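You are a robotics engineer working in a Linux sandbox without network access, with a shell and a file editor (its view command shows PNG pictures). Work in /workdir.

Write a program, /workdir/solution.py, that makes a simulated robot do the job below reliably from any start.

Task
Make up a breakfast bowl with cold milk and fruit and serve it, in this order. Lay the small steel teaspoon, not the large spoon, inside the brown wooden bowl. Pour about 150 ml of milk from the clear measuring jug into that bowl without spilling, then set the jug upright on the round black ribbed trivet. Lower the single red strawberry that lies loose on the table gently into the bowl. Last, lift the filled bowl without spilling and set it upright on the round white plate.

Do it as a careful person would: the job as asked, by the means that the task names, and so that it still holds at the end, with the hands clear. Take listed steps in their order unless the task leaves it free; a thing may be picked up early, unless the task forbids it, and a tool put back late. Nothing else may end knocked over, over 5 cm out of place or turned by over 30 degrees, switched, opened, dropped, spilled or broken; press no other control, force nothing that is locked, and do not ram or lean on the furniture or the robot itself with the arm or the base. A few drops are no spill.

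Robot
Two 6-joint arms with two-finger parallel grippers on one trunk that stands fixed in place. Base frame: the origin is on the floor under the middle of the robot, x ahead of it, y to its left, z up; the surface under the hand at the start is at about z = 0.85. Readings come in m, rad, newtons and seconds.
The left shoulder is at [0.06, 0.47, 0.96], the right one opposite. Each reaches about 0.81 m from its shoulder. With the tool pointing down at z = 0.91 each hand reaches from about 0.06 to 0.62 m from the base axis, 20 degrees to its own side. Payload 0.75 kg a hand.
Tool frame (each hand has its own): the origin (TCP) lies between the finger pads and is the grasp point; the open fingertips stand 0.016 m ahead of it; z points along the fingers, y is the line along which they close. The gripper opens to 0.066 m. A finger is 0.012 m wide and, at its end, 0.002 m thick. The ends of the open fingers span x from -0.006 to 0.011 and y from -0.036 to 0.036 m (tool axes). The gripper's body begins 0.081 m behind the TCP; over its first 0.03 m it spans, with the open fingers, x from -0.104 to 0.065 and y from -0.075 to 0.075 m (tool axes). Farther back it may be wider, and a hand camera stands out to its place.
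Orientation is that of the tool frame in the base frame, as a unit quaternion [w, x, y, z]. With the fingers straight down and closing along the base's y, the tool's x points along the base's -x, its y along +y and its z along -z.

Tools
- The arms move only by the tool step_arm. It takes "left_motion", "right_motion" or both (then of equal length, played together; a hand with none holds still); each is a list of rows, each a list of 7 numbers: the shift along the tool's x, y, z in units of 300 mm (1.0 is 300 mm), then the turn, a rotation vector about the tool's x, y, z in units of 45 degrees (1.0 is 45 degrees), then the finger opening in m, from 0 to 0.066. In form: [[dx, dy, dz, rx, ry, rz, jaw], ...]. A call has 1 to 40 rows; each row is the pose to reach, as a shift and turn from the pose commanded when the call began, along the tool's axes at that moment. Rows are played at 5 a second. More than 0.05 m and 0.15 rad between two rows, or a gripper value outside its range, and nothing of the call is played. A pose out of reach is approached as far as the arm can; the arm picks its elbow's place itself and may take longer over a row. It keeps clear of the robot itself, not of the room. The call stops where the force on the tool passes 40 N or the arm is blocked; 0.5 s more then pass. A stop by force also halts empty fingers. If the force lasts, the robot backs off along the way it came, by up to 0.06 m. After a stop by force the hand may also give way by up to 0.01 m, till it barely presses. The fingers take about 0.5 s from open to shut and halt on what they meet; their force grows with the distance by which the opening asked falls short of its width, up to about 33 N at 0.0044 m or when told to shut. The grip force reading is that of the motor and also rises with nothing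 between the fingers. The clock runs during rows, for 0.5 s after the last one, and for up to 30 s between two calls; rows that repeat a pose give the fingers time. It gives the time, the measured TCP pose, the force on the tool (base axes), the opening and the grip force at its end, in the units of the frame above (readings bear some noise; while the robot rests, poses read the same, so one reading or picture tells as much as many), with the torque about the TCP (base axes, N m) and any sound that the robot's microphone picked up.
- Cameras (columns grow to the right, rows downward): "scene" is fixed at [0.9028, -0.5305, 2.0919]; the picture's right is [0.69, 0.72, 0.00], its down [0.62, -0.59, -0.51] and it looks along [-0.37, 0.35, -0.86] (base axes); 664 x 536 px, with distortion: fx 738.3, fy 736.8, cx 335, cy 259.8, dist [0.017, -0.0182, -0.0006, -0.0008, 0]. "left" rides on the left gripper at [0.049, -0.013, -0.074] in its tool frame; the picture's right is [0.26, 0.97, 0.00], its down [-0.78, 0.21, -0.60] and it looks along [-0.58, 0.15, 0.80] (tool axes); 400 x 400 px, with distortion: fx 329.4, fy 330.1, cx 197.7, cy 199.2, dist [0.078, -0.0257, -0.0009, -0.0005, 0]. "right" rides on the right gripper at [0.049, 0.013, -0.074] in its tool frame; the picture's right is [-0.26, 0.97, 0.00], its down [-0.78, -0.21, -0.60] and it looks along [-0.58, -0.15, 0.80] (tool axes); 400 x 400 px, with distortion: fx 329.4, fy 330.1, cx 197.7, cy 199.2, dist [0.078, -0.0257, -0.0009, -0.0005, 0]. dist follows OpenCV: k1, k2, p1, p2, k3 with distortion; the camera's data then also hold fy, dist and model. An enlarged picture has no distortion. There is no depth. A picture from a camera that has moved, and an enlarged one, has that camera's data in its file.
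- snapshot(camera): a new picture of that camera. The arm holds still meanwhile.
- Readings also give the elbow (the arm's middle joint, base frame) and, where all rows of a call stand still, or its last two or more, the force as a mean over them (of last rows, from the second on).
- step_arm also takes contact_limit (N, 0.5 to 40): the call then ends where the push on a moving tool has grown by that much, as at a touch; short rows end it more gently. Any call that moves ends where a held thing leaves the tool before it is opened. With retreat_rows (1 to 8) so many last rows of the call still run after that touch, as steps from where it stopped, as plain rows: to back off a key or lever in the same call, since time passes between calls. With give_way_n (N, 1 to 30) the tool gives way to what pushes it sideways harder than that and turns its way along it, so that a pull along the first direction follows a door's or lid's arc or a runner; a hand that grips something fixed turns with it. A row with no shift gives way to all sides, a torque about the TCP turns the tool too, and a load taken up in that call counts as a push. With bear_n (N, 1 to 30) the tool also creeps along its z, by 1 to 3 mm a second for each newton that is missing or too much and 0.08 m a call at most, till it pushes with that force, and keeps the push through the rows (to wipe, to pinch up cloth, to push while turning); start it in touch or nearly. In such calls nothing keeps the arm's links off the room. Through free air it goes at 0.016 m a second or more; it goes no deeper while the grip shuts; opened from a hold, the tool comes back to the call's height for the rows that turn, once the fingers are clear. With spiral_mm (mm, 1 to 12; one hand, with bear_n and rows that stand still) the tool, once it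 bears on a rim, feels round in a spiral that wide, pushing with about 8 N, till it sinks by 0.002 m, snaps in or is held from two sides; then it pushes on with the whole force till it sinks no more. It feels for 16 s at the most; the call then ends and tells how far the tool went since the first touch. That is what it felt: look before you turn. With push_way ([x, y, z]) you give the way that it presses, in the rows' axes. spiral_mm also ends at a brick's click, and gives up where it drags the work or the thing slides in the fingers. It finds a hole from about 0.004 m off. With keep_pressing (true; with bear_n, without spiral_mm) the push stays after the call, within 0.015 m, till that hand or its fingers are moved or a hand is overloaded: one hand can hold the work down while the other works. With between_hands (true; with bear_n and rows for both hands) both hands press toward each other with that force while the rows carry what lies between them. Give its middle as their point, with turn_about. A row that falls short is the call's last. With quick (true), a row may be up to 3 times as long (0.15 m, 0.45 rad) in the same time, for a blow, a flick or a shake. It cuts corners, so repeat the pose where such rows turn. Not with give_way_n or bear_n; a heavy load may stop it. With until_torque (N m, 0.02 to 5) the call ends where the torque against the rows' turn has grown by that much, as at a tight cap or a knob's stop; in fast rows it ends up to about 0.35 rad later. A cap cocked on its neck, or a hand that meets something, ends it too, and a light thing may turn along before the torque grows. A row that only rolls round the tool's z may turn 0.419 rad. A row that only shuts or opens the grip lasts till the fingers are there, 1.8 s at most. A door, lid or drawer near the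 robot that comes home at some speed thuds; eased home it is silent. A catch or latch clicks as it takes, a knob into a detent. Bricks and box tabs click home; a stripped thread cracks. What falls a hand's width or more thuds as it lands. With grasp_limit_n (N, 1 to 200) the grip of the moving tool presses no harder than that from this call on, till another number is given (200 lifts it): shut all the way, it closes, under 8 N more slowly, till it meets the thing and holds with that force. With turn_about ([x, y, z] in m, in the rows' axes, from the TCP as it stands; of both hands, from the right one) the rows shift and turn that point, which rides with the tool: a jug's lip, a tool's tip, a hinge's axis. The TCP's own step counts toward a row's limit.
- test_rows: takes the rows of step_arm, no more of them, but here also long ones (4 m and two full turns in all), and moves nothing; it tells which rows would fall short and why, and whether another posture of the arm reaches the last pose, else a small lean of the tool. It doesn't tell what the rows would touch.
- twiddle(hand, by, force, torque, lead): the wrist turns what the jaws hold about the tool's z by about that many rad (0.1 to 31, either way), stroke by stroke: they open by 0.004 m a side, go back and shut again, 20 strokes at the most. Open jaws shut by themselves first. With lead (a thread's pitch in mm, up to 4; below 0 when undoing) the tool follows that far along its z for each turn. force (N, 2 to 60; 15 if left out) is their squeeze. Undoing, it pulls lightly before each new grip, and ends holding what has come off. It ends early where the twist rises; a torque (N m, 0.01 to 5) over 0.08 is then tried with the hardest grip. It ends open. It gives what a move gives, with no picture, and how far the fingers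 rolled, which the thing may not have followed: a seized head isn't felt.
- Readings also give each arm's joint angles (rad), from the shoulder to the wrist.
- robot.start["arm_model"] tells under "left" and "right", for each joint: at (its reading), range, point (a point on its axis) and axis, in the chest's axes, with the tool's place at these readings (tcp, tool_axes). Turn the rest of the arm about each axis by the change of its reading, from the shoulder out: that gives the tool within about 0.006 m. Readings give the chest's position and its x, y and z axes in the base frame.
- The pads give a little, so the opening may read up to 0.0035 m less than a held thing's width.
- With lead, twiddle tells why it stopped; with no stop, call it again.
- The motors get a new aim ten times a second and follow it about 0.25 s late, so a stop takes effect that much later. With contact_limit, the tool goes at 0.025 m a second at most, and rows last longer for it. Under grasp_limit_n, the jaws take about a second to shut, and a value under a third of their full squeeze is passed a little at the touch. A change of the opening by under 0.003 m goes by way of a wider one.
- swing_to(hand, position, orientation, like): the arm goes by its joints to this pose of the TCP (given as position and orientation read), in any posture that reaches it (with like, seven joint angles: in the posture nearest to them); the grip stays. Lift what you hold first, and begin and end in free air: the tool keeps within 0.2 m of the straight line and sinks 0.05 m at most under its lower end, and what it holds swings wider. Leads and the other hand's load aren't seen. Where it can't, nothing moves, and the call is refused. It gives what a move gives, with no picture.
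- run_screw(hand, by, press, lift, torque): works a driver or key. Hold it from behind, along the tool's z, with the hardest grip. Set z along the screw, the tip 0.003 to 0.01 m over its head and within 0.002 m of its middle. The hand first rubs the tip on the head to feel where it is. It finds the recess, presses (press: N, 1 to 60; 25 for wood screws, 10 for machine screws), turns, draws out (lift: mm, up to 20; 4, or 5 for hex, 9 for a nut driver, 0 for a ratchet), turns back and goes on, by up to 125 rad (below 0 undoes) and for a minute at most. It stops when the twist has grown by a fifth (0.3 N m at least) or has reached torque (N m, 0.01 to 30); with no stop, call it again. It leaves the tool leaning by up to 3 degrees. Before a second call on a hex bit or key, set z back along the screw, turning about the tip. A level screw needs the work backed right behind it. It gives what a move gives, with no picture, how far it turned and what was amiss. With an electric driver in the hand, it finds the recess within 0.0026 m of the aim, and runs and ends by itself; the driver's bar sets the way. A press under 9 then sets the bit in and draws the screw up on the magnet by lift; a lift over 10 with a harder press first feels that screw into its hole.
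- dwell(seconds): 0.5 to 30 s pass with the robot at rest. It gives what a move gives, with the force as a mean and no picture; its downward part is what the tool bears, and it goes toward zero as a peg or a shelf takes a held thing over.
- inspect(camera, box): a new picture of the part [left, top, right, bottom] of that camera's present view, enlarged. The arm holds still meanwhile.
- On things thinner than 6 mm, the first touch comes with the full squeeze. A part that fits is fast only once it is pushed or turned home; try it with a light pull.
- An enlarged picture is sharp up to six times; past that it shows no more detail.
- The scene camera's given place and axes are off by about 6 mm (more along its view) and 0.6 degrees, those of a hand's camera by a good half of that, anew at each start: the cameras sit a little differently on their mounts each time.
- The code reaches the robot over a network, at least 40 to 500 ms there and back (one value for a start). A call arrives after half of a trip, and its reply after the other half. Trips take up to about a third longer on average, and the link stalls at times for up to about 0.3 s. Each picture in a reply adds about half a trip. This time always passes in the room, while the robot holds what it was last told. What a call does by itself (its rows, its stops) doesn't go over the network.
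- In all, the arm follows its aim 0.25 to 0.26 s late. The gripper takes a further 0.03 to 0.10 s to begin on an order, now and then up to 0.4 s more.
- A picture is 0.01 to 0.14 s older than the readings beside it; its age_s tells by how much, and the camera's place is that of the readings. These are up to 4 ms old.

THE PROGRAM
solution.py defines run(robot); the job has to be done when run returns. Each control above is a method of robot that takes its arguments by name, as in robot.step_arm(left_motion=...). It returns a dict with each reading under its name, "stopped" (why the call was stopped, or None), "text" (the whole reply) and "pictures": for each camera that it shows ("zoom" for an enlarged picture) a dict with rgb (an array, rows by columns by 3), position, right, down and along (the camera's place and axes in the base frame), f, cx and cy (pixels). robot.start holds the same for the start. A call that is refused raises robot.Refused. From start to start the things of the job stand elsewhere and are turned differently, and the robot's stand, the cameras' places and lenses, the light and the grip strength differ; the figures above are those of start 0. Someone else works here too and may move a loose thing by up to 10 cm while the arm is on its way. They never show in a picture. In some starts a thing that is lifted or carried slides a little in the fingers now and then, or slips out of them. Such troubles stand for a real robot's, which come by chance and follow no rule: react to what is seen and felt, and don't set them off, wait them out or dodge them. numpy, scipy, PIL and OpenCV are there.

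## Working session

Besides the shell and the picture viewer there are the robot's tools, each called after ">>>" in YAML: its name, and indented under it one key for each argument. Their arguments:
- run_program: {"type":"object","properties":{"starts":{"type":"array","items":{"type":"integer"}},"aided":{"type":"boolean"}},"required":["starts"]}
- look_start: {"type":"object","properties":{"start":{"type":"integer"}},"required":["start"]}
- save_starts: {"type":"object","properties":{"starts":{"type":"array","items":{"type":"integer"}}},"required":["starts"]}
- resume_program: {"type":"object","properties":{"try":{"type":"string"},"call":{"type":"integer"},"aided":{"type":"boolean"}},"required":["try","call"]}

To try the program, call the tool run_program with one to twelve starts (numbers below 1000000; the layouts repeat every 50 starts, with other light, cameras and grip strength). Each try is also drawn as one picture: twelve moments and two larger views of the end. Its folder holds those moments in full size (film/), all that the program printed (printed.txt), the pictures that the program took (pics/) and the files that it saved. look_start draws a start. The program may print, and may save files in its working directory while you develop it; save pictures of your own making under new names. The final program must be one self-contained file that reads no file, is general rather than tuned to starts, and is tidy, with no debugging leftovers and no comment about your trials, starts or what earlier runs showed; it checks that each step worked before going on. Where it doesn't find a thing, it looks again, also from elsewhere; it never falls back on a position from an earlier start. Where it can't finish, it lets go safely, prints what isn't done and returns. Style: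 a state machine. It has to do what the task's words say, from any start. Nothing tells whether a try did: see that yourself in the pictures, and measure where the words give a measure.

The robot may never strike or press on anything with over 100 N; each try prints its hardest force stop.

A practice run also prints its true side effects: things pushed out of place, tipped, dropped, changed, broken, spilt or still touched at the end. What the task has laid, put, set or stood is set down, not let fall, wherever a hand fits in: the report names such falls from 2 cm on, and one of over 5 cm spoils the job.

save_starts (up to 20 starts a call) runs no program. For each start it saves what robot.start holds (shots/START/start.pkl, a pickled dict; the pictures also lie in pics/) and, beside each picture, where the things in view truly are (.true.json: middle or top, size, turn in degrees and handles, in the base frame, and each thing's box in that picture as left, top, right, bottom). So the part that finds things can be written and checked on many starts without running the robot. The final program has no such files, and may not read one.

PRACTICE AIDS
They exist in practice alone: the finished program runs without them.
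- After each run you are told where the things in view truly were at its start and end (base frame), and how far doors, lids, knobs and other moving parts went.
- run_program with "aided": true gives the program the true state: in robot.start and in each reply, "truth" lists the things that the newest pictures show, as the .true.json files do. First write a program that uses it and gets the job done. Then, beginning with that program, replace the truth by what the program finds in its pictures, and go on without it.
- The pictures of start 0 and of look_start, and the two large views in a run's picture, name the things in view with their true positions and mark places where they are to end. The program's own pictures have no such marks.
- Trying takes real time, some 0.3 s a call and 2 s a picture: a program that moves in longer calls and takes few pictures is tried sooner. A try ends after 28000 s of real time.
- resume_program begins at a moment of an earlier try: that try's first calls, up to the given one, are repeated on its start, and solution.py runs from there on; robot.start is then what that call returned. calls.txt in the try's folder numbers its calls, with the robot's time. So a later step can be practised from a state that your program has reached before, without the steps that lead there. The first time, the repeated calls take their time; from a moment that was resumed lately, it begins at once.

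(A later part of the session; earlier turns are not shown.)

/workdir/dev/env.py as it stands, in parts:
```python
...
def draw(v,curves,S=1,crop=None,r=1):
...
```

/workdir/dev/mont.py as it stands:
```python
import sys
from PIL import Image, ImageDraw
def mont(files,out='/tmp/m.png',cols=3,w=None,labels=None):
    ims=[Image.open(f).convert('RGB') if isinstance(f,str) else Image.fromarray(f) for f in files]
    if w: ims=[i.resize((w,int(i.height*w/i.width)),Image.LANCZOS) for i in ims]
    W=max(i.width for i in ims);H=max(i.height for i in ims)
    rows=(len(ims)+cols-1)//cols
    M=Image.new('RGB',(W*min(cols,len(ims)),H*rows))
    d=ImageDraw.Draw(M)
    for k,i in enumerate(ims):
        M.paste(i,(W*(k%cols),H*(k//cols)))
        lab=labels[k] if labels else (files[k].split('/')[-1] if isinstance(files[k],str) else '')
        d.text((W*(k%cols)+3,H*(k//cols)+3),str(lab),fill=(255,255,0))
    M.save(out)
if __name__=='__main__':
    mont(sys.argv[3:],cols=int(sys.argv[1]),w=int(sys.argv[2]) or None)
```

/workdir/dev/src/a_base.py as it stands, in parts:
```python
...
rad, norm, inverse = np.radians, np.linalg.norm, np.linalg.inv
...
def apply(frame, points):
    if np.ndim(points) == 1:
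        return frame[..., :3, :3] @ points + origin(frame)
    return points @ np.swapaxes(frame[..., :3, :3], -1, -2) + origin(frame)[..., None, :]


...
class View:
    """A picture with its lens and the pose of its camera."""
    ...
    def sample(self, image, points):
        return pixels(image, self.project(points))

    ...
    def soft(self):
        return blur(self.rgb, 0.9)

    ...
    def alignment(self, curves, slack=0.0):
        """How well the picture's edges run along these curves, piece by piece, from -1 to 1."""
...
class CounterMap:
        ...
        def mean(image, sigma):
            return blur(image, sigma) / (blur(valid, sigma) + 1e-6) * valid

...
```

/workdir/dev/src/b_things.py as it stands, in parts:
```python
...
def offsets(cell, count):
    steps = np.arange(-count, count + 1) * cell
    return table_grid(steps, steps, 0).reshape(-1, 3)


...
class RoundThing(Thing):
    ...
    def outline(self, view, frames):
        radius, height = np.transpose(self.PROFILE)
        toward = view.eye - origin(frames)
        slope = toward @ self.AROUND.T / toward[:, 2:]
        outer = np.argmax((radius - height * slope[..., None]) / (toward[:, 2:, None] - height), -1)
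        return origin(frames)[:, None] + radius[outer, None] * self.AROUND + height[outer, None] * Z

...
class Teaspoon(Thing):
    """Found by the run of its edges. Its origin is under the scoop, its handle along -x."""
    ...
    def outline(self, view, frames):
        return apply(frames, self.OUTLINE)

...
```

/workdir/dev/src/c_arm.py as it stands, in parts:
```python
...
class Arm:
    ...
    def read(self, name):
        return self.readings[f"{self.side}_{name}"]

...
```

```bash
cd /workdir && cat > dev/t_spoon.py <<'E'
exec(open('/workdir/dev/env.py').read())
import warnings,itertools; warnings.simplefilter('ignore')
from scipy.optimize import minimize
D=sum([pickle.load(open(f,'rb')) for f in sorted(glob.glob('/workdir/dev/spoon_*.pkl'))],[]); sp=Teaspoon(); R=[]; K=[]
for run,i,y,q,f,d in D:
    v=View.__new__(View); v.__dict__.update(d); v.rgb=v.rgb.astype(np.float32)
    if min(v.rgb.shape[:2])<20 or (y and run[:3]=='011'): continue
    a=v.alignment(sp.outline(v,f[None]))[0]; l,r=a[:18],a[:17:-1]; both=(l+r)/2
    side=np.mean([v.alignment(apply(f,sp.OUTLINE+s*Y)[None]).mean() for s in (-.024,-.018,.018,.024)])
    along=np.mean([v.alignment(apply(f,sp.OUTLINE+s*X)[None]).mean() for s in (-.03,.03)])
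    sc=v.sample(v.bright,apply(f,offsets(.002,5)*(1.4,.9,1)+.006*Z)); sg=v.sample(v.soft.min(2),apply(f,offsets(.002,5)*(1.4,.9,1)+.006*Z))
    sl=np.nanmean(v.sample(v.slants,apply(f,offsets(.003,6)*(1.3,1,1)+.006*Z)),0)
    R.append((y,q,both[2:10].mean(),both[10:].mean(),both[[0,10,16,17]].mean(),side,along,np.nanstd(sc),np.nanmax(sg)/255,np.nanstd(sg)/100,norm(sl),np.minimum(l,r).mean())); K.append((run,i,v,f))
N='q handle scoop cross side along std max stdlin coher pairmin'.split()
A=np.nan_to_num(np.array(R,float)); y=A[:,0]*2-1; F=A[:,1:]; w=np.where(y>0,5,1); res=[]
for n in (2,3,4):
  res=[]
  for c in itertools.combinations(range(len(N)),n):
    M=np.c_[F[:,c],np.ones(len(F))]; o=minimize(lambda x:(w*np.logaddexp(0,-y*(M@x))).sum()+.01*(x[:-1]**2).sum(),np.zeros(n+1)); s=M@o.x
    res.append((round(o.fun,1),[N[i] for i in c],o.x.round(1),s[y>0].min().round(1),s[y<0].max().round(1),s))
  res.sort(key=lambda r:r[0])
  for r in res[:4]: print(r[:5])
s=res[0][5]; idx=list(np.argsort(np.where(y>0,s,99))[:5])+list(np.argsort(np.where(y<0,-s,99))[:10])
mont([draw(K[i][2],[(sp.outline(None,K[i][3]),(0,255,0))],S=2,crop=30,r=2) for i in idx],cols=5,w=280,labels=['%s %d %.1f'%(K[i][0][-3:],K[i][1],s[i]) for i in idx])
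print(N); print(F[idx].round(2))
E
python3 dev/t_spoon.py
```

```text
(65.3, ['q', 'side'], array([ 29.4, -21.5, -15. ]), -1.5, 2.6)
(74.0, ['cross', 'stdlin'], array([ 19.1,  16.5, -11. ]), -0.6, 3.8)
(74.8, ['cross', 'max'], array([ 19.3,  10.7, -14.1]), -3.1, 1.7)
(78.3, ['q', 'along'], array([ 30.6, -24.6, -12.8]), -1.4, 1.8)
(38.5, ['q', 'along', 'max'], array([ 29.8, -22.5,   8.9, -18.9]), 0.4, 1.6)
(39.2, ['q', 'side', 'max'], array([ 29.5, -20.6,   7.3, -20.2]), -0.2, 0.5)
(42.9, ['q', 'side', 'stdlin'], array([ 29.3, -18.3,  11.4, -18.3]), -0.7, 1.4)
(48.4, ['q', 'side', 'std'], array([ 28.9, -18.4,  12. , -17.5]), -1.1, 1.4)
(21.8, ['cross', 'side', 'max', 'pairmin'], array([ 17.2, -19.8,  11.3,  16.7, -19. ]), 1.4, -0.4)
(22.5, ['q', 'cross', 'side', 'max'], array([ 20.6,  14.1, -17.1,  10.1, -22.3]), 1.1, 0.1)
(24.3, ['cross', 'along', 'max', 'pairmin'], array([ 16.2, -19.5,  10.8,  19.4, -16.8]), 1.2, 0.7)
(25.9, ['q', 'cross', 'along', 'max'], array([ 22.8,  13.8, -17.7,   9.7, -21. ]), 0.8, 0.9)
['q', 'handle', 'scoop', 'cross', 'side', 'along', 'std', 'max', 'stdlin', 'coher', 'pairmin']
[[ 0.6   0.79  0.49  0.24 -0.02  0.12  0.36  0.79  0.35  0.2   0.41]
 [ 0.55  0.61  0.42  0.37  0.11  0.17  0.23  0.87  0.32  0.15  0.38]
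 [ 0.6   0.8   0.51  0.42 -0.07  0.09  0.26  0.4   0.18  0.13  0.45]
 [ 0.53  0.43  0.67  0.65 -0.08 -0.01  0.23  0.37  0.23  0.18  0.24]
 [ 0.5   0.48  0.48  0.45 -0.03  0.07  0.35  0.87  0.41  0.18  0.21]
 [ 0.66  0.81  0.52  0.41  0.17  0.25  0.11  0.59  0.19  0.2   0.49]
 [ 0.73  0.82  0.78  0.72  0.33  0.54  0.05  0.16  0.04  0.81  0.64]
 [ 0.49  0.74  0.42  0.3  -0.02  0.16  0.33  0.66  0.31  0.13  0.32]
 [ 0.65  0.85  0.51  0.33  0.27  0.37  0.22  0.88  0.49  0.33  0.45]
 [ 0.39  0.58  0.26  0.22 -0.14  0.16  0.11  0.87  0.16  0.09  0.09]
 [ 0.51  0.59  0.56  0.24  0.09  0.14  0.13  0.95  0.28  0.41  0.26]
 [ 0.47  0.81  0.24  0.17  0.15  0.29  0.22  0.93  0.4   0.31  0.41]
 [ 0.31  0.64  0.23  0.34  0.04  0.21  0.03  0.67  0.05  0.18  0.28]
 [ 0.31  0.38  0.33  0.25 -0.02 -0.    0.08  0.85  0.15  0.19  0.17]
 [ 0.31  0.38  0.33  0.25 -0.02 -0.    0.08  0.84  0.15  0.19  0.17]]
```

View /tmp/m.png

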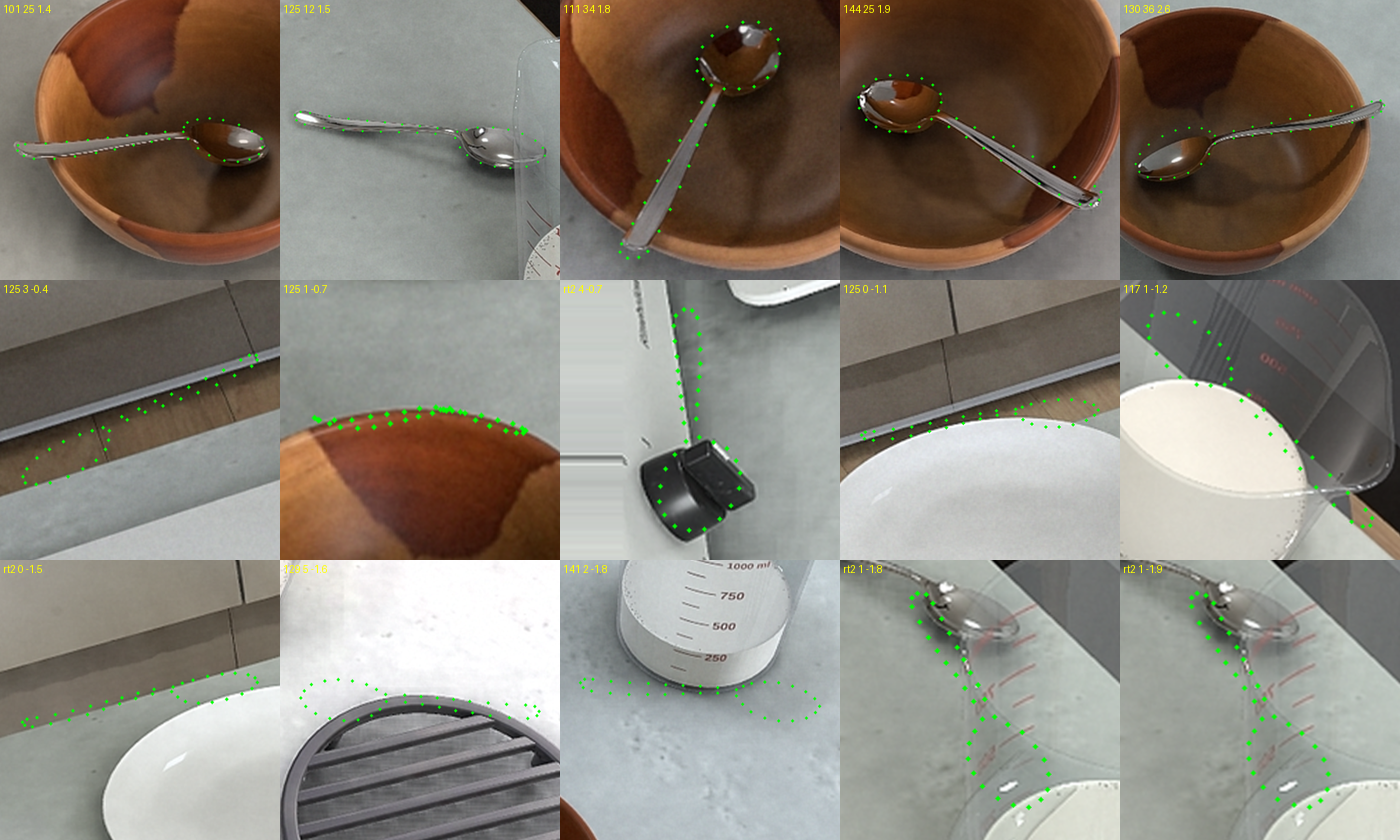

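```bash
cd /workdir && python3 - <<'E'
import re,glob,collections,numpy as np
R=collections.defaultdict(list)
for f in glob.glob('runs/012_*/log.txt'):
    for m in re.finditer(r'present (.*) (\d+) share (\S+) score \S+ ratio (\S+)',open(f).read()):
        if float(m[3])>.45: R[m[1],m[2]].append(round(float(m[4]),2))
for k,v in sorted(R.items()): print(k,len(v),sorted(set(v))[:12],np.median(v))
E
for s in 129; do awk '/== TAKE_JUG/{f=1} /== CHECK_BERRY/{exit} f' runs/012_start$s/log.txt | grep 'left look\|lifted\|brought\|==\|plan\|down' | cut -c1-150; done;  awk '/== TAKE_BOWL/{f=1} f' runs/012_start125/log.txt | grep -v 'present' | cut -c1-150; for s in 101 106 111 115 117 125 129 138 141; do echo $s $(grep -c 'look: no' runs/012_start$s/log.txt) $(grep -c 'look [0-9]' runs/012_start$s/log.txt) $(grep '   pour\|settled' runs/012_start$s/log.txt | sed -E 's/.*ml ([0-9]+).*tilt ([0-9]+).*/\2:\1/'); done
```

```text
('jug', '536') 149 [0.59, 0.61, 0.63, 0.68, 0.69, 0.7, 0.71, 0.72, 0.73, 0.74, 0.75, 0.76] 0.78
('plate', '536') 159 [0.59, 0.69, 0.74, 0.75, 0.76, 0.77, 0.78, 0.83, 0.84, 0.85, 0.86, 0.87] 0.86
('strawberry', '400') 79 [0.04, 0.05, 0.06, 0.09, 0.1, 0.11, 0.12, 0.13, 0.15, 0.16, 0.17, 0.18] 0.15
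('strawberry', '536') 120 [0.17, 0.18, 0.19, 0.2, 0.21, 0.23, 0.25, 0.26, 0.27, 0.28, 0.29, 0.3] 0.39
('teaspoon', '400') 69 [-0.21, 0.2, 0.36, 0.38, 0.39, 0.4, 0.41, 0.42, 0.43, 0.44, 0.46, 0.47] 0.59
('teaspoon', '536') 47 [-0.14, 0.44, 0.48, 0.49, 0.51, 0.52, 0.53, 0.54, 0.55, 0.56, 0.57, 0.58] 0.59
('trivet', '536') 84 [0.49, 0.63, 0.65, 0.66, 0.67, 0.68, 0.69, 0.7, 0.71, 0.72, 0.73, 0.76] 0.71
('wooden bowl', '400') 2 [0.31, 0.62] 0.46499999999999997
('wooden bowl', '536') 144 [0.05, 0.44, 0.45, 0.47, 0.49, 0.5, 0.72, 0.73, 0.74, 0.75, 0.76, 0.77] 0.8
== TAKE_JUG 80.3 cpu 14.1192 wall 171.2616
   plan 1.917 left lean 52.0 cam up -0.788 [-1.062  0.03   2.014  1.021  0.858 -1.678]
   left look 103 err [4.9 -14.9 8.2 | 2.1 -2.9 -1.5] new [-1.0 -1.5 4.0 | -0.1 -0.3 0.1] sd [2.6 2.4 2.5 | 0.2 0.2 0.1]
   left look 115 err [5.3 -15.3 7.1 | 2.2 -2.9 -1.4] new [0.1 -0.7 0.2 | 0.0 -0.1 0.0] sd [2.4 2.4 2.4 | 0.1 0.1 0.1]
   left look 136 err [6.0 -15.5 6.2 | 2.2 -2.7 -1.6] new [1.0 -0.2 -0.2 | -0.1 0.0 -0.0] sd [2.1 2.0 2.0 | 0.1 0.1 0.1]
   left look 165 err [5.7 -15.7 6.2 | 2.3 -2.6 -1.7] new [0.4 -0.1 0.4 | -0.0 0.0 -0.0] sd [1.8 1.8 1.8 | 0.2 0.1 0.1]
   lifted #35 true-est [-0 4 -5] yaw 3 tilt 4/0.4 0.0096
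== POUR 133.6 cpu 35.7045 wall 275.3845
   brought #36 true-est [-5 6 -6] yaw 3 tilt 4/0.1 0.0096
   left look: no match
== STAND_JUG 212.9 cpu 51.4516 wall 1027.9938
   brought #64 true-est [-2 -10 -22] yaw 1 tilt 8/1.4 0.0085
   left look 125 err [-3.7 -13.8 -9.2 | 3.4 -0.4 -2.1] new [-0.4 -1.4 0.7 | 0.3 -0.1 -0.1] sd [2.0 2.0 2.0 | 0.1 0.1 0.1]
      down [0.3 0.0 16.6 | -0.5 -0.2 0.3] 0.0023 [8.9, 0.0, 6.4]
      down [0.4 -0.5 16.4 | -0.5 -0.2 0.4] 0.0051 [1.4, 2.2, 8.9]
      down [-0.5 -0.2 15.8 | -0.2 -0.0 -0.3] 0.0074 [-6.0, 0.5, 7.9]
      down [0.0 -1.2 15.6 | -0.6 -0.1 0.1] 0.0102 [5.4, 0.5, 12.9]
   set down #67 true-est [4 -13 -15] yaw 1 tilt 1/0.6
== CHECK_JUG 236.2 cpu 53.6159 wall 1095.2902
== TAKE_BOWL 265.3 cpu 31.9209 wall 1190.3598
   fit plate scene 0.5727 [ 0.417 -0.294  0.85 ] [0.0 0.0 0.0 | 0.0 0.0 0.0] #86 true-est [-8 21 0] yaw -91 tilt 0/0.0
   plan 0.8149 right lean 37.9748 cam up -0.5727 [ 0.915  0.617  1.125  2.545 -0.962 -1.751]
   right look 99 err [4.7 -29.1 -3.1 | 0.5 2.1 -0.3] new [0.9 -1.5 -0.5 | -0.0 -0.0 0.0] sd [1.5 1.8 2.0 | 0.5 0.3 0.2]
      step right [ 0.513 -0.072  0.956] [0.0 -1.0 -3.0 | -0.8 0.3 -0.1] [-13.9, -18.2, -0.4]
   right look 135 err [4.8 -28.5 -2.8 | 0.5 2.1 -0.4] new [0.3 0.2 0.1 | 0.0 0.0 -0.0] sd [1.2 1.4 1.5 | 0.3 0.2 0.2]
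   gone? #89 true-est [-7 16 1] yaw 96 tilt 0/0.0 True None
      step right [ 0.532 -0.069  0.932] [0.3 2.1 -2.1 | -0.0 -0.1 0.1] [-15.4, -17.0, 0.3]
      step right [ 0.532 -0.069  0.932] [1.1 0.7 -2.7 | 0.1 0.3 -0.1] [-8.8, -10.6, -4.7]
      step right [ 0.532 -0.069  0.932] [1.0 0.2 -2.1 | -0.1 0.1 -0.1] [8.6, 9.2, -1.4]
      step right [ 0.532 -0.069  0.932] [0.6 0.2 -2.9 | -0.1 0.2 -0.2] [15.2, 18.7, -0.3]
      step right [ 0.532 -0.069  0.932] [-0.5 1.1 -2.4 | -0.2 0.1 -0.0] [16.3, 18.0, -2.2]
      step right [ 0.532 -0.069  0.932] [-1.7 -0.3 -3.1 | -0.3 0.1 0.3] [17.6, 24.6, -1.0]
      step right [ 0.532 -0.069  0.932] [-1.7 -0.8 -3.0 | -0.3 0.3 0.2] [-0.6, -1.1, -7.3]
   right look 96 err [5.3 -29.4 -2.7 | 0.7 2.0 -0.4] new [0.4 -0.8 -0.1 | 0.2 -0.1 0.1] sd [1.3 1.9 2.3 | 0.8 0.4 0.3]
   gone? #91 true-est [-7 16 1] yaw 96 tilt 0/0.0 True None
      step right [ 0.55  -0.067  0.908] [-0.2 0.4 13.2 | 0.8 -0.6 -0.0] [-17.5, -18.9, 0.2]
      step right [ 0.55  -0.067  0.908] [2.7 1.6 6.0 | 0.9 -0.9 -0.0] [2.6, 3.9, 7.2]
      step right [ 0.55  -0.067  0.908] [-0.3 0.7 -2.2 | 0.1 0.2 0.0] [-4.3, -6.9, 2.2]
      step right [ 0.55  -0.067  0.908] [-0.9 -0.1 -3.6 | -0.1 0.4 0.1] [11.7, 11.6, 0.9]
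      step right [ 0.55  -0.067  0.908] [-0.3 -1.0 -3.0 | -0.4 0.2 -0.3] [-9.0, -11.6, -4.7]
      step right [ 0.55  -0.067  0.908] [-0.4 0.3 -2.7 | -0.2 -0.0 0.1] [14.4, 16.5, 0.3]
   right look 35 err [-13.8 -22.6 23.6 | 5.4 6.7 3.6] new [-19.1 6.0 26.2 | 4.9 4.7 4.1] sd [4.3 7.2 4.9 | 1.9 3.0 2.2]
   gone? #93 true-est [-7 16 1] yaw 96 tilt 0/0.0 True None
   at grasp [-11.6 11.5 8.5 | 0.9 0.8 0.5]
   width 0.0056 32.8
      step right [ 0.535 -0.066  0.948] [-1.1 -0.7 -17.6 | -1.8 1.4 -0.2] [19.2, 21.3, -7.3]
      step right [ 0.535 -0.066  0.948] [-0.6 -2.3 -0.7 | -0.4 0.3 -0.2] [18.2, 21.2, -5.8]
   lifted #94 true-est [-9 9 -1] yaw 92 tilt 2/0.5 0.0056
== SERVE 306.9 cpu 35.1865 wall 1293.0752
   carry 0.3264 height 0.0547
   brought #95 true-est [-18 24 9] yaw 92 tilt 1/2.3 0.0056
   right look 32 err [46.1 -24.6 -48.3 | 0.1 -3.2 -8.5] new [45.0 6.4 -42.4 | -0.9 -5.1 -7.4] sd [8.1 6.3 7.5 | 3.0 1.4 1.0]
   gone? #97 true-est [-8 21 0] yaw -91 tilt 0/0.0 True None
      step right [ 0.359 -0.343  0.94 ] [-0.5 -1.9 2.9 | 0.6 -0.4 -0.3] [4.6, 9.6, -0.9]
      step right [ 0.359 -0.343  0.94 ] [-0.5 -1.9 2.8 | 0.3 -0.3 0.3] [-3.5, -5.9, -2.3]
      step right [ 0.359 -0.343  0.94 ] [-1.1 -0.9 -1.4 | -0.3 0.1 -0.1] [-6.2, -12.0, -3.9]
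      step right [ 0.359 -0.343  0.935] [0.9 0.2 1.8 | -0.0 -0.4 -0.1] [-1.9, 1.8, 5.1]
      down [0.9 0.2 16.4 | -0.0 -0.4 -0.1] 0.0008 [-1.9, 1.8, 5.1]
      step right [ 0.359 -0.343  0.933] [0.4 -0.4 0.4 | 0.1 -0.2 -0.2] [-1.7, 1.4, 4.1]
      down [0.4 -0.4 12.9 | 0.1 -0.2 -0.2] 0.0002 [-1.7, 1.4, 4.1]
      step right [ 0.359 -0.343  0.929] [0.8 -0.1 -0.3 | 0.0 -0.0 -0.4] [1.5, 0.9, 4.2]
      down [0.8 -0.1 8.6 | 0.0 -0.0 -0.4] 0 [1.5, 0.9, 4.2]
      step right [ 0.359 -0.343  0.925] [0.1 -0.4 -1.3 | -0.2 -0.1 -0.1] [-0.3, -0.7, 5.0]
      down [0.1 -0.4 3.3 | -0.2 -0.1 -0.1] 0 [-0.3, -0.7, 5.0]
      step right [ 0.359 -0.343  0.92 ] [0.2 0.7 -1.4 | -0.3 -0.0 0.3] [-2.5, 0.4, 4.0]
      down [0.2 0.7 -2.0 | -0.3 -0.0 0.3] 0 [-2.5, 0.4, 4.0]
      step right [ 0.359 -0.343  0.914] [0.2 -0.4 -1.3 | -0.4 0.1 0.3] [-1.6, 1.4, 5.7]
      down [0.2 -0.4 -7.3 | -0.4 0.1 0.3] 0 [-1.6, 1.4, 5.7]
      step right [ 0.359 -0.343  0.909] [0.1 -0.6 -1.7 | 0.2 -0.1 -0.0] [0.0, 2.7, 4.6]
      down [0.1 -0.6 -13.0 | 0.2 -0.1 -0.0] 0 [0.0, 2.7, 4.6]
      step right [ 0.359 -0.343  0.903] [1.3 -0.4 2.4 | 0.4 -0.8 0.0] [-1.9, -0.3, 10.7]
      down [1.3 -0.4 -14.6 | 0.4 -0.8 0.0] 0.0014 [-1.9, -0.3, 10.7]
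      step right [ 0.359 -0.343  0.902] [1.1 -0.7 3.3 | 0.2 -0.7 -0.2] [-6.8, -8.2, 10.3]
      down [1.1 -0.7 -15.2 | 0.2 -0.7 -0.2] 0.0038 [-6.8, -8.2, 10.3]
      step right [ 0.359 -0.343  0.901] [0.9 -0.7 3.7 | 0.3 -0.6 -0.4] [-10.9, -14.7, 17.7]
      down [0.9 -0.7 -15.6 | 0.3 -0.6 -0.4] 0.0064 [-10.9, -14.7, 17.7]
      step right [ 0.359 -0.343  0.901] [0.9 -0.5 3.5 | 0.1 -0.4 -0.2] [-9.8, -11.4, 22.6]
      down [0.9 -0.5 -16.1 | 0.1 -0.4 -0.2] 0.0089 [-9.8, -11.4, 22.6]
   set down #98 true-est [-22 20 16] yaw 93 tilt 2/0.4
      step right [ 0.348 -0.339  0.92 ] [-1.2 -1.2 -3.4 | -0.6 0.6 0.3] [3.3, 0.1, -10.4]
   opened [-12.7 3.0 12.4 | -0.6 0.6 0.3] #99 true-est [-25 19 15] yaw 92 tilt 0/0.4
== CHECK_BOWL 337.7 cpu 36.1531 wall 1398.006
      step right [ 0.307 -0.325  0.972] [-1.1 -1.9 -0.5 | -0.6 -0.2 0.4] [2.3, 0.8, -9.7]
   fit wooden bowl scene 0.6493 [ 0.4   -0.297  0.857] [-17.7 -2.3 0.0 | 0.0 0.0 0.0] #100 true-est [-7 21 -0] yaw 92 tilt 0/0.0
101 2 34 56:0 58:0 61:0 63:8 66:32 67:59 68:80 70:98 71:112 71:136 settled 150.6081
106 6 30 57:0 59:0 62:0 64:14 66:41 68:65 69:82 71:105 71:116 72:128 settled 148.5182
111 3 36 56:0 59:0 61:0 64:4 66:18 68:44 69:65 71:80 72:101 73:112 74:136 settled 144.3737
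115 4 32 58:0 60:0 63:0 65:21 67:51 68:72 69:87 71:107 72:120 72:130 settled 159.0716
117 0 36 57:0 59:0 62:0 64:13 66:44 67:62 69:82 70:103 71:118 72:138 settled 154.8204
125 2 33 57:0 60:0 62:0 65:29 66:49 68:73 69:85 71:110 71:132 settled 150.6081
129 1 35 56:0 59:0 61:0 64:8 66:36 67:62 69:78 70:98 71:116 72:154 settled 154.8204
138 3 58 56:0 58:0 61:0 63:8 65:24 67:51 68:73 70:90 71:99 72:116 73:126 settled 152.7094
141 2 34 58:0 60:0 63:9 65:27 66:51 68:72 69:87 70:107 71:112 72:130 settled 152.7094
```

```bash
cd /workdir; wc -l dev/src/*.py; cat dev/src/a_base.py
```

```text
  326 dev/src/a_base.py
  310 dev/src/b_things.py
  342 dev/src/c_arm.py
  178 dev/src/d_plan.py
  419 dev/src/e_job.py
   22 dev/src/z_dev.py
 1597 total
"""Breakfast bowl: teaspoon in, milk poured, jug on the trivet, strawberry in, bowl on the plate.

Everything is measured in one frame, that of the counter as the scene camera sees it. The hand
cameras find their place in it from the grain of the counter, which tells where the fingers
truly are. The job itself is the state machine in class Breakfast.
"""
import copy
from collections import Counter
from enum import Enum
from functools import cached_property

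import cv2
import numpy as np
from scipy.optimize import least_squares
from scipy.spatial import KDTree
from scipy.spatial.transform import Rotation

TABLE = 0.85
OPEN = 0.066
X, Y, Z = np.eye(3)
rad, norm, inverse = np.radians, np.linalg.norm, np.linalg.inv


class Trouble(Exception):
    """A step did not go as planned."""


# ---------------------------------------------------------------- geometry

# Frames are 4 x 4 matrices, twists a shift and a rotation vector; all may come in stacks.

def pose(axes, place=(0, 0, 0)):
    frame = np.zeros(np.broadcast_shapes(np.shape(axes)[:-2], np.shape(place)[:-1]) + (4, 4))
    frame[..., :3, :3], frame[..., :3, 3], frame[..., 3, 3] = axes, place, 1
    return frame


def rotation(vector):
    return Rotation.from_rotvec(np.reshape(vector, (-1, 3))).as_matrix().reshape(np.shape(vector) + (3,))


def turn(axis, angle):
    return pose(rotation(np.multiply.outer(angle, axis)))


def shift(vector, times=1.0):
    return pose(np.eye(3), np.multiply.outer(times, vector))


def combine(*stacks):
    """Every product of one frame from each stack."""
    frames = np.eye(4)[None]
    for stack in stacks:
        frames = (frames[:, None] @ np.reshape(stack, (-1, 4, 4))).reshape(-1, 4, 4)
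    return frames


def origin(frame):
    return frame[..., :3, 3]


def apply(frame, points):
    if np.ndim(points) == 1:
        return frame[..., :3, :3] @ points + origin(frame)
    return points @ np.swapaxes(frame[..., :3, :3], -1, -2) + origin(frame)[..., None, :]


def nudge(frame, twist):
    """Shifts a frame and turns it about its own origin, both in base axes."""
    return pose(rotation(twist[..., 3:]) @ frame[..., :3, :3], origin(frame) + twist[..., :3])


def gap(start, end):
    """The twist that nudges start onto end."""
    spin = end[..., :3, :3] @ np.swapaxes(start[..., :3, :3], -1, -2)
    spin = Rotation.from_matrix(spin.reshape(-1, 3, 3)).as_rotvec().reshape(spin.shape[:-1])
    return np.concatenate([origin(end) - origin(start), spin], -1)


def line(*frames):
    """Closely spaced frames on straight lines from the first frame through the others."""
    parts = []
    for start, end in zip(frames, frames[1:]):
        twist = gap(start, end)
        count = int(max(norm(twist[:3]) / 0.02, norm(twist[3:]) / 0.1)) + 1
        parts.append(nudge(start, np.outer(np.arange(1, count + 1) / count, twist)))
    return np.concatenate(parts)


def heading(angle):
    return np.stack([np.cos(angle), np.sin(angle), np.zeros_like(angle)], -1)


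def bearing(vector):
    return np.arctan2(vector[..., 1], vector[..., 0])


def apart(a, b):
    """Distance on the counter's plane."""
    return norm((np.asarray(a) - b)[..., :2], axis=-1)


def unit(vectors):
    return vectors / (norm(vectors, axis=-1, keepdims=True) + 1e-12)


def table_grid(xs, ys, z=TABLE):
    x, y = np.meshgrid(xs, ys, indexing="ij")
    return np.stack([x, y, np.full_like(x, z)], -1)


# ---------------------------------------------------------------- pictures

def blur(image, sigma):
    return cv2.GaussianBlur(image, (0, 0), sigma)


def pixels(image, uv):
    """Interpolated values at uv; NaN outside the picture."""
    flat = uv.reshape(-1, 2).astype(np.float32)
    padded = np.pad(flat, ((0, -len(flat) % 1024), (0, 0))).reshape(-1, 1024, 2)
    values = cv2.remap(image, padded, None, cv2.INTER_LINEAR, borderValue=(np.nan,) * 4)
    values = values.reshape((-1,) + image.shape[2:])[:len(flat)]
    return values.reshape(uv.shape[:-1] + image.shape[2:])


def steepest_drop(profiles, offsets):
    """Where each profile falls fastest, nearer places preferred, and by how much."""
    drop = np.nan_to_num(profiles[:, :-4] - profiles[:, 4:])
    at = offsets[2:-2]
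    best = np.argmax(drop * np.exp(-0.5 * (at / offsets[-1]) ** 2), 1)
    return at[best], drop[np.arange(len(best)), best]


class View:
    """A picture with its lens and the pose of its camera."""

    def __init__(self, data):
        self.rgb = np.asarray(data["rgb"], np.float32)
        axes = np.stack([data["right"], data["down"], data["along"]], 1)
        self.pose = pose(Rotation.from_matrix(axes).as_matrix(), data["position"])
        self.focal = np.array([data["f"], data.get("fy", data["f"])], float)
        self.centre = np.array([data["cx"], data["cy"]], float)
        self.dist = np.array(data.get("dist", np.zeros(5)), float)

    def placed(self, frame):
        other = copy.copy(self)
        other.pose = frame
        return other

    @property
    def eye(self):
        return self.pose[:3, 3]

    def project(self, points):
        local = (np.asarray(points) - self.eye) @ self.pose[:3, :3]
        xy = local[..., :2] / np.maximum(local[..., 2:], 1e-3)
        if self.dist.any():
            k1, k2, p1, p2, k3 = self.dist
            x, y = np.clip(xy[..., 0], -2, 2), np.clip(xy[..., 1], -2, 2)
            r2 = np.minimum(x * x + y * y, 1.2)
            k = 1 + r2 * (k1 + r2 * (k2 + r2 * k3))
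            xy = np.stack([x * k + 2 * p1 * x * y + p2 * (r2 + 2 * x * x),
                           y * k + 2 * p2 * x * y + p1 * (r2 + 2 * y * y)], -1)
        return xy * self.focal + self.centre

    def sample(self, image, points):
        return pixels(image, self.project(points))

    def shows(self, points, obstacles):
        """The share of the points that lie in the picture and behind none of these clouds of points."""
        free = np.ones(self.rgb.shape[:2], np.float32)
        for cloud in obstacles:
            if ((cloud - self.eye) @ self.pose[:3, 2]).min() > 0.005:
                cv2.fillConvexPoly(free, cv2.convexHull(self.project(cloud).astype(np.int32)), 0)
        return np.nan_to_num(self.sample(free, points)).mean()

    def footprint(self, point):
        """The size of a pixel at that point."""
        return norm(point - self.eye) / self.focal[0]

    @cached_property
    def soft(self):
        return blur(self.rgb, 0.9)

    @cached_property
    def bright(self):
        return np.log(self.soft.mean(2) + 20)

    @cached_property
    def dark(self):
        return -np.log(self.soft.max(2) + 60)

    @cached_property
    def white(self):
        return np.log(self.soft.min(2) + 60)

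    @cached_property
    def saturation(self):
        return (self.soft.max(2) - self.soft.min(2)) / (self.soft.max(2) + 10)

    @cached_property
    def brown(self):
        red, blue = self.soft[..., 0], self.soft[..., 2]
        return np.minimum((red - blue) / (red + blue + 10), 0.32)

    @cached_property
    def red(self):
        return np.clip(self.soft @ np.float32([1, -2.5, 1]) / (self.soft[..., 0] + 30), 0.2, 0.5)

    @cached_property
    def green(self):
        return self.soft[..., 1] / (self.soft[..., ::2].max(2) + 10)

    @cached_property
    def busy(self):
        return cv2.morphologyEx(self.bright - blur(self.bright, 4), cv2.MORPH_GRADIENT, np.ones((15, 15)))

    @cached_property
    def slants(self):
        """Cosine and sine of twice each edge's direction, fading out for faint edges."""
        down, across = np.gradient(self.bright)
        return np.dstack([down ** 2 - across ** 2, -2 * down * across]) / (down ** 2 + across ** 2 + 6e-5)[..., None]

    def alignment(self, curves, slack=0.0):
        """How well the picture's edges run along these curves, piece by piece, from -1 to 1."""
        uv = self.project(curves)
        slant = 2 * bearing(np.diff(uv, axis=-2))
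        field = blur(self.slants, np.clip(slack / self.footprint(curves.reshape(-1, 3)[0]), 0.8, 5))
        seen = np.nan_to_num(pixels(field, (uv[..., 1:, :] + uv[..., :-1, :]) / 2))
        return seen[..., 0] * np.cos(slant) + seen[..., 1] * np.sin(slant)


class CounterMap:
    """The fine grain of the counter seen from above, by which a hand camera finds its pose."""

    CELL = 0.001
    GRID = table_grid(np.arange(0.15, 0.95, CELL), np.arange(-0.6, 0.68, CELL))
    PATCH = 20

    def __init__(self, views):
        total = np.zeros(self.GRID.shape[:2], np.float32)
        count = total.copy()
        for view in views:
            window, grain, valid = self.grain(view, self.bare(view))
            total[window] += grain
            count[window] += valid
        self.image = total / np.maximum(count, 1)
        self.known = cv2.blur(np.minimum(count, 1), (2 * self.PATCH + 1,) * 2)

    @staticmethod
    def bare(view):
        """Log brightness where the picture may show bare counter, else NaN."""
        smooth, level = blur(view.bright, 1.2), view.soft.mean(2)
        slope = np.hypot(cv2.Sobel(smooth, -1, 1, 0), cv2.Sobel(smooth, -1, 0, 1)) / 8
        other = (view.saturation > 0.27) | (slope > 0.028) | (view.soft.min(2) > 252)
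        other |= level < 0.45 * np.percentile(level, 90)
        other[[0, -1]] = other[:, [0, -1]] = True
        other = cv2.dilate(other.astype(np.uint8), np.ones((7, 7), np.uint8))
        return np.where(other, np.float32(np.nan), view.bright)

    def grain(self, view, bare):
        seen = np.argwhere(np.isfinite(view.sample(bare, self.GRID[::8, ::8]))) * 8
        low, high = (np.maximum(seen.min(0) - 16, 0), seen.max(0) + 16) if len(seen) else ((0, 0), (8, 8))
        window = np.s_[low[0]:high[0], low[1]:high[1]]
        flat = view.sample(bare, self.GRID[window])
        valid = np.isfinite(flat).astype(np.float32)

        def mean(image, sigma):
            return blur(image, sigma) / (blur(valid, sigma) + 1e-6) * valid

        flat = np.nan_to_num(flat)
        grain = mean(flat, 0.9) - mean(flat, 5)
        grain -= mean(grain, 5)
        return window, np.clip(grain / (np.sqrt(mean(grain ** 2, 8)) + 0.0025), -2.5, 2.5), valid

    def matches(self, view, bare, reach):
        """Pairs of points: where the view puts a patch of the counter, and where the map has it."""
        window, grain, valid = self.grain(view, bare)
        half, side = self.PATCH, 2 * self.PATCH + 1
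        usable = (cv2.blur(valid, (side, side)) > 0.45) & (self.known[window] > 0.3)
        stride = int(np.clip(np.sqrt(usable.sum() / 200), 8, 30))
        padded = np.pad(self.image, reach)
        pairs = []
        for i in range(0, len(grain) - side, stride):
            for j in range(0, grain.shape[1] - side, stride):
                if not usable[i + half, j + half]:
                    continue
                patch = grain[i:i + side, j:j + side]
                top, left = window[0].start + i, window[1].start + j
                area = padded[top:top + side + 2 * reach, left:left + side + 2 * reach]
                score = cv2.matchTemplate(area, patch, cv2.TM_CCORR) / (norm(patch) + 1e-6)
                a, b = np.unravel_index(np.argmax(score), score.shape)
                if score[a, b] > 6 and 0 < a < 2 * reach and 0 < b < 2 * reach:
                    peak = np.array([score[a - 1:a + 2, b], score[a, b - 1:b + 2]])
                    fine = 0.5 * (peak @ [1, 0, -1]) / (peak @ [1, -2, 1] - 1e-9)
                    point = self.GRID[top + half, left + half]
                    pairs.append([point, point + np.r_[fine + (a, b) - reach, 0] * self.CELL])
        return np.reshape(pairs, (-1, 2, 3))

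    def locate(self, view, reach):
        """The camera's pose, with the matched rays and points; None if too little matches."""
        bare, guess, twist = self.bare(view), view.pose, np.zeros(6)
        for reach, tolerance in ((reach, 0.004), (12, 0.002), (6, 0.0013)):
            camera = nudge(guess, twist)
            pairs = self.matches(view.placed(camera), bare, reach)
            if len(pairs) < 12:
                return None
            agree = cv2.findHomography(pairs[:, 0, :2], pairs[:, 1, :2], cv2.RANSAC, tolerance)[1][:, 0] > 0
            if agree.sum() < 12:
                return None
            rays, points = unit(apply(inverse(camera), pairs[agree, 0])), pairs[agree, 1]
            twist = least_squares(
                lambda x: np.r_[sighting_error(nudge(guess, x), rays, points), x[:3] / 0.01, x[3:] / 0.04],
                twist, loss="soft_l1", x_scale=1e-3).x
        if agree.mean() < 0.6 or np.abs(twist[:3]).max() > 0.05 or np.abs(twist[3:]).max() > 0.2:
            return None
        return nudge(guess, twist), rays, points


def sighting_error(camera, rays, points):
    """How far the rays miss their points, in units of the matching noise."""
    local = apply(inverse(camera), points)
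    distance = norm(local, axis=1, keepdims=True)
    return ((local - rays * distance) / (0.0003 + 0.0006 * distance)).ravel()
```

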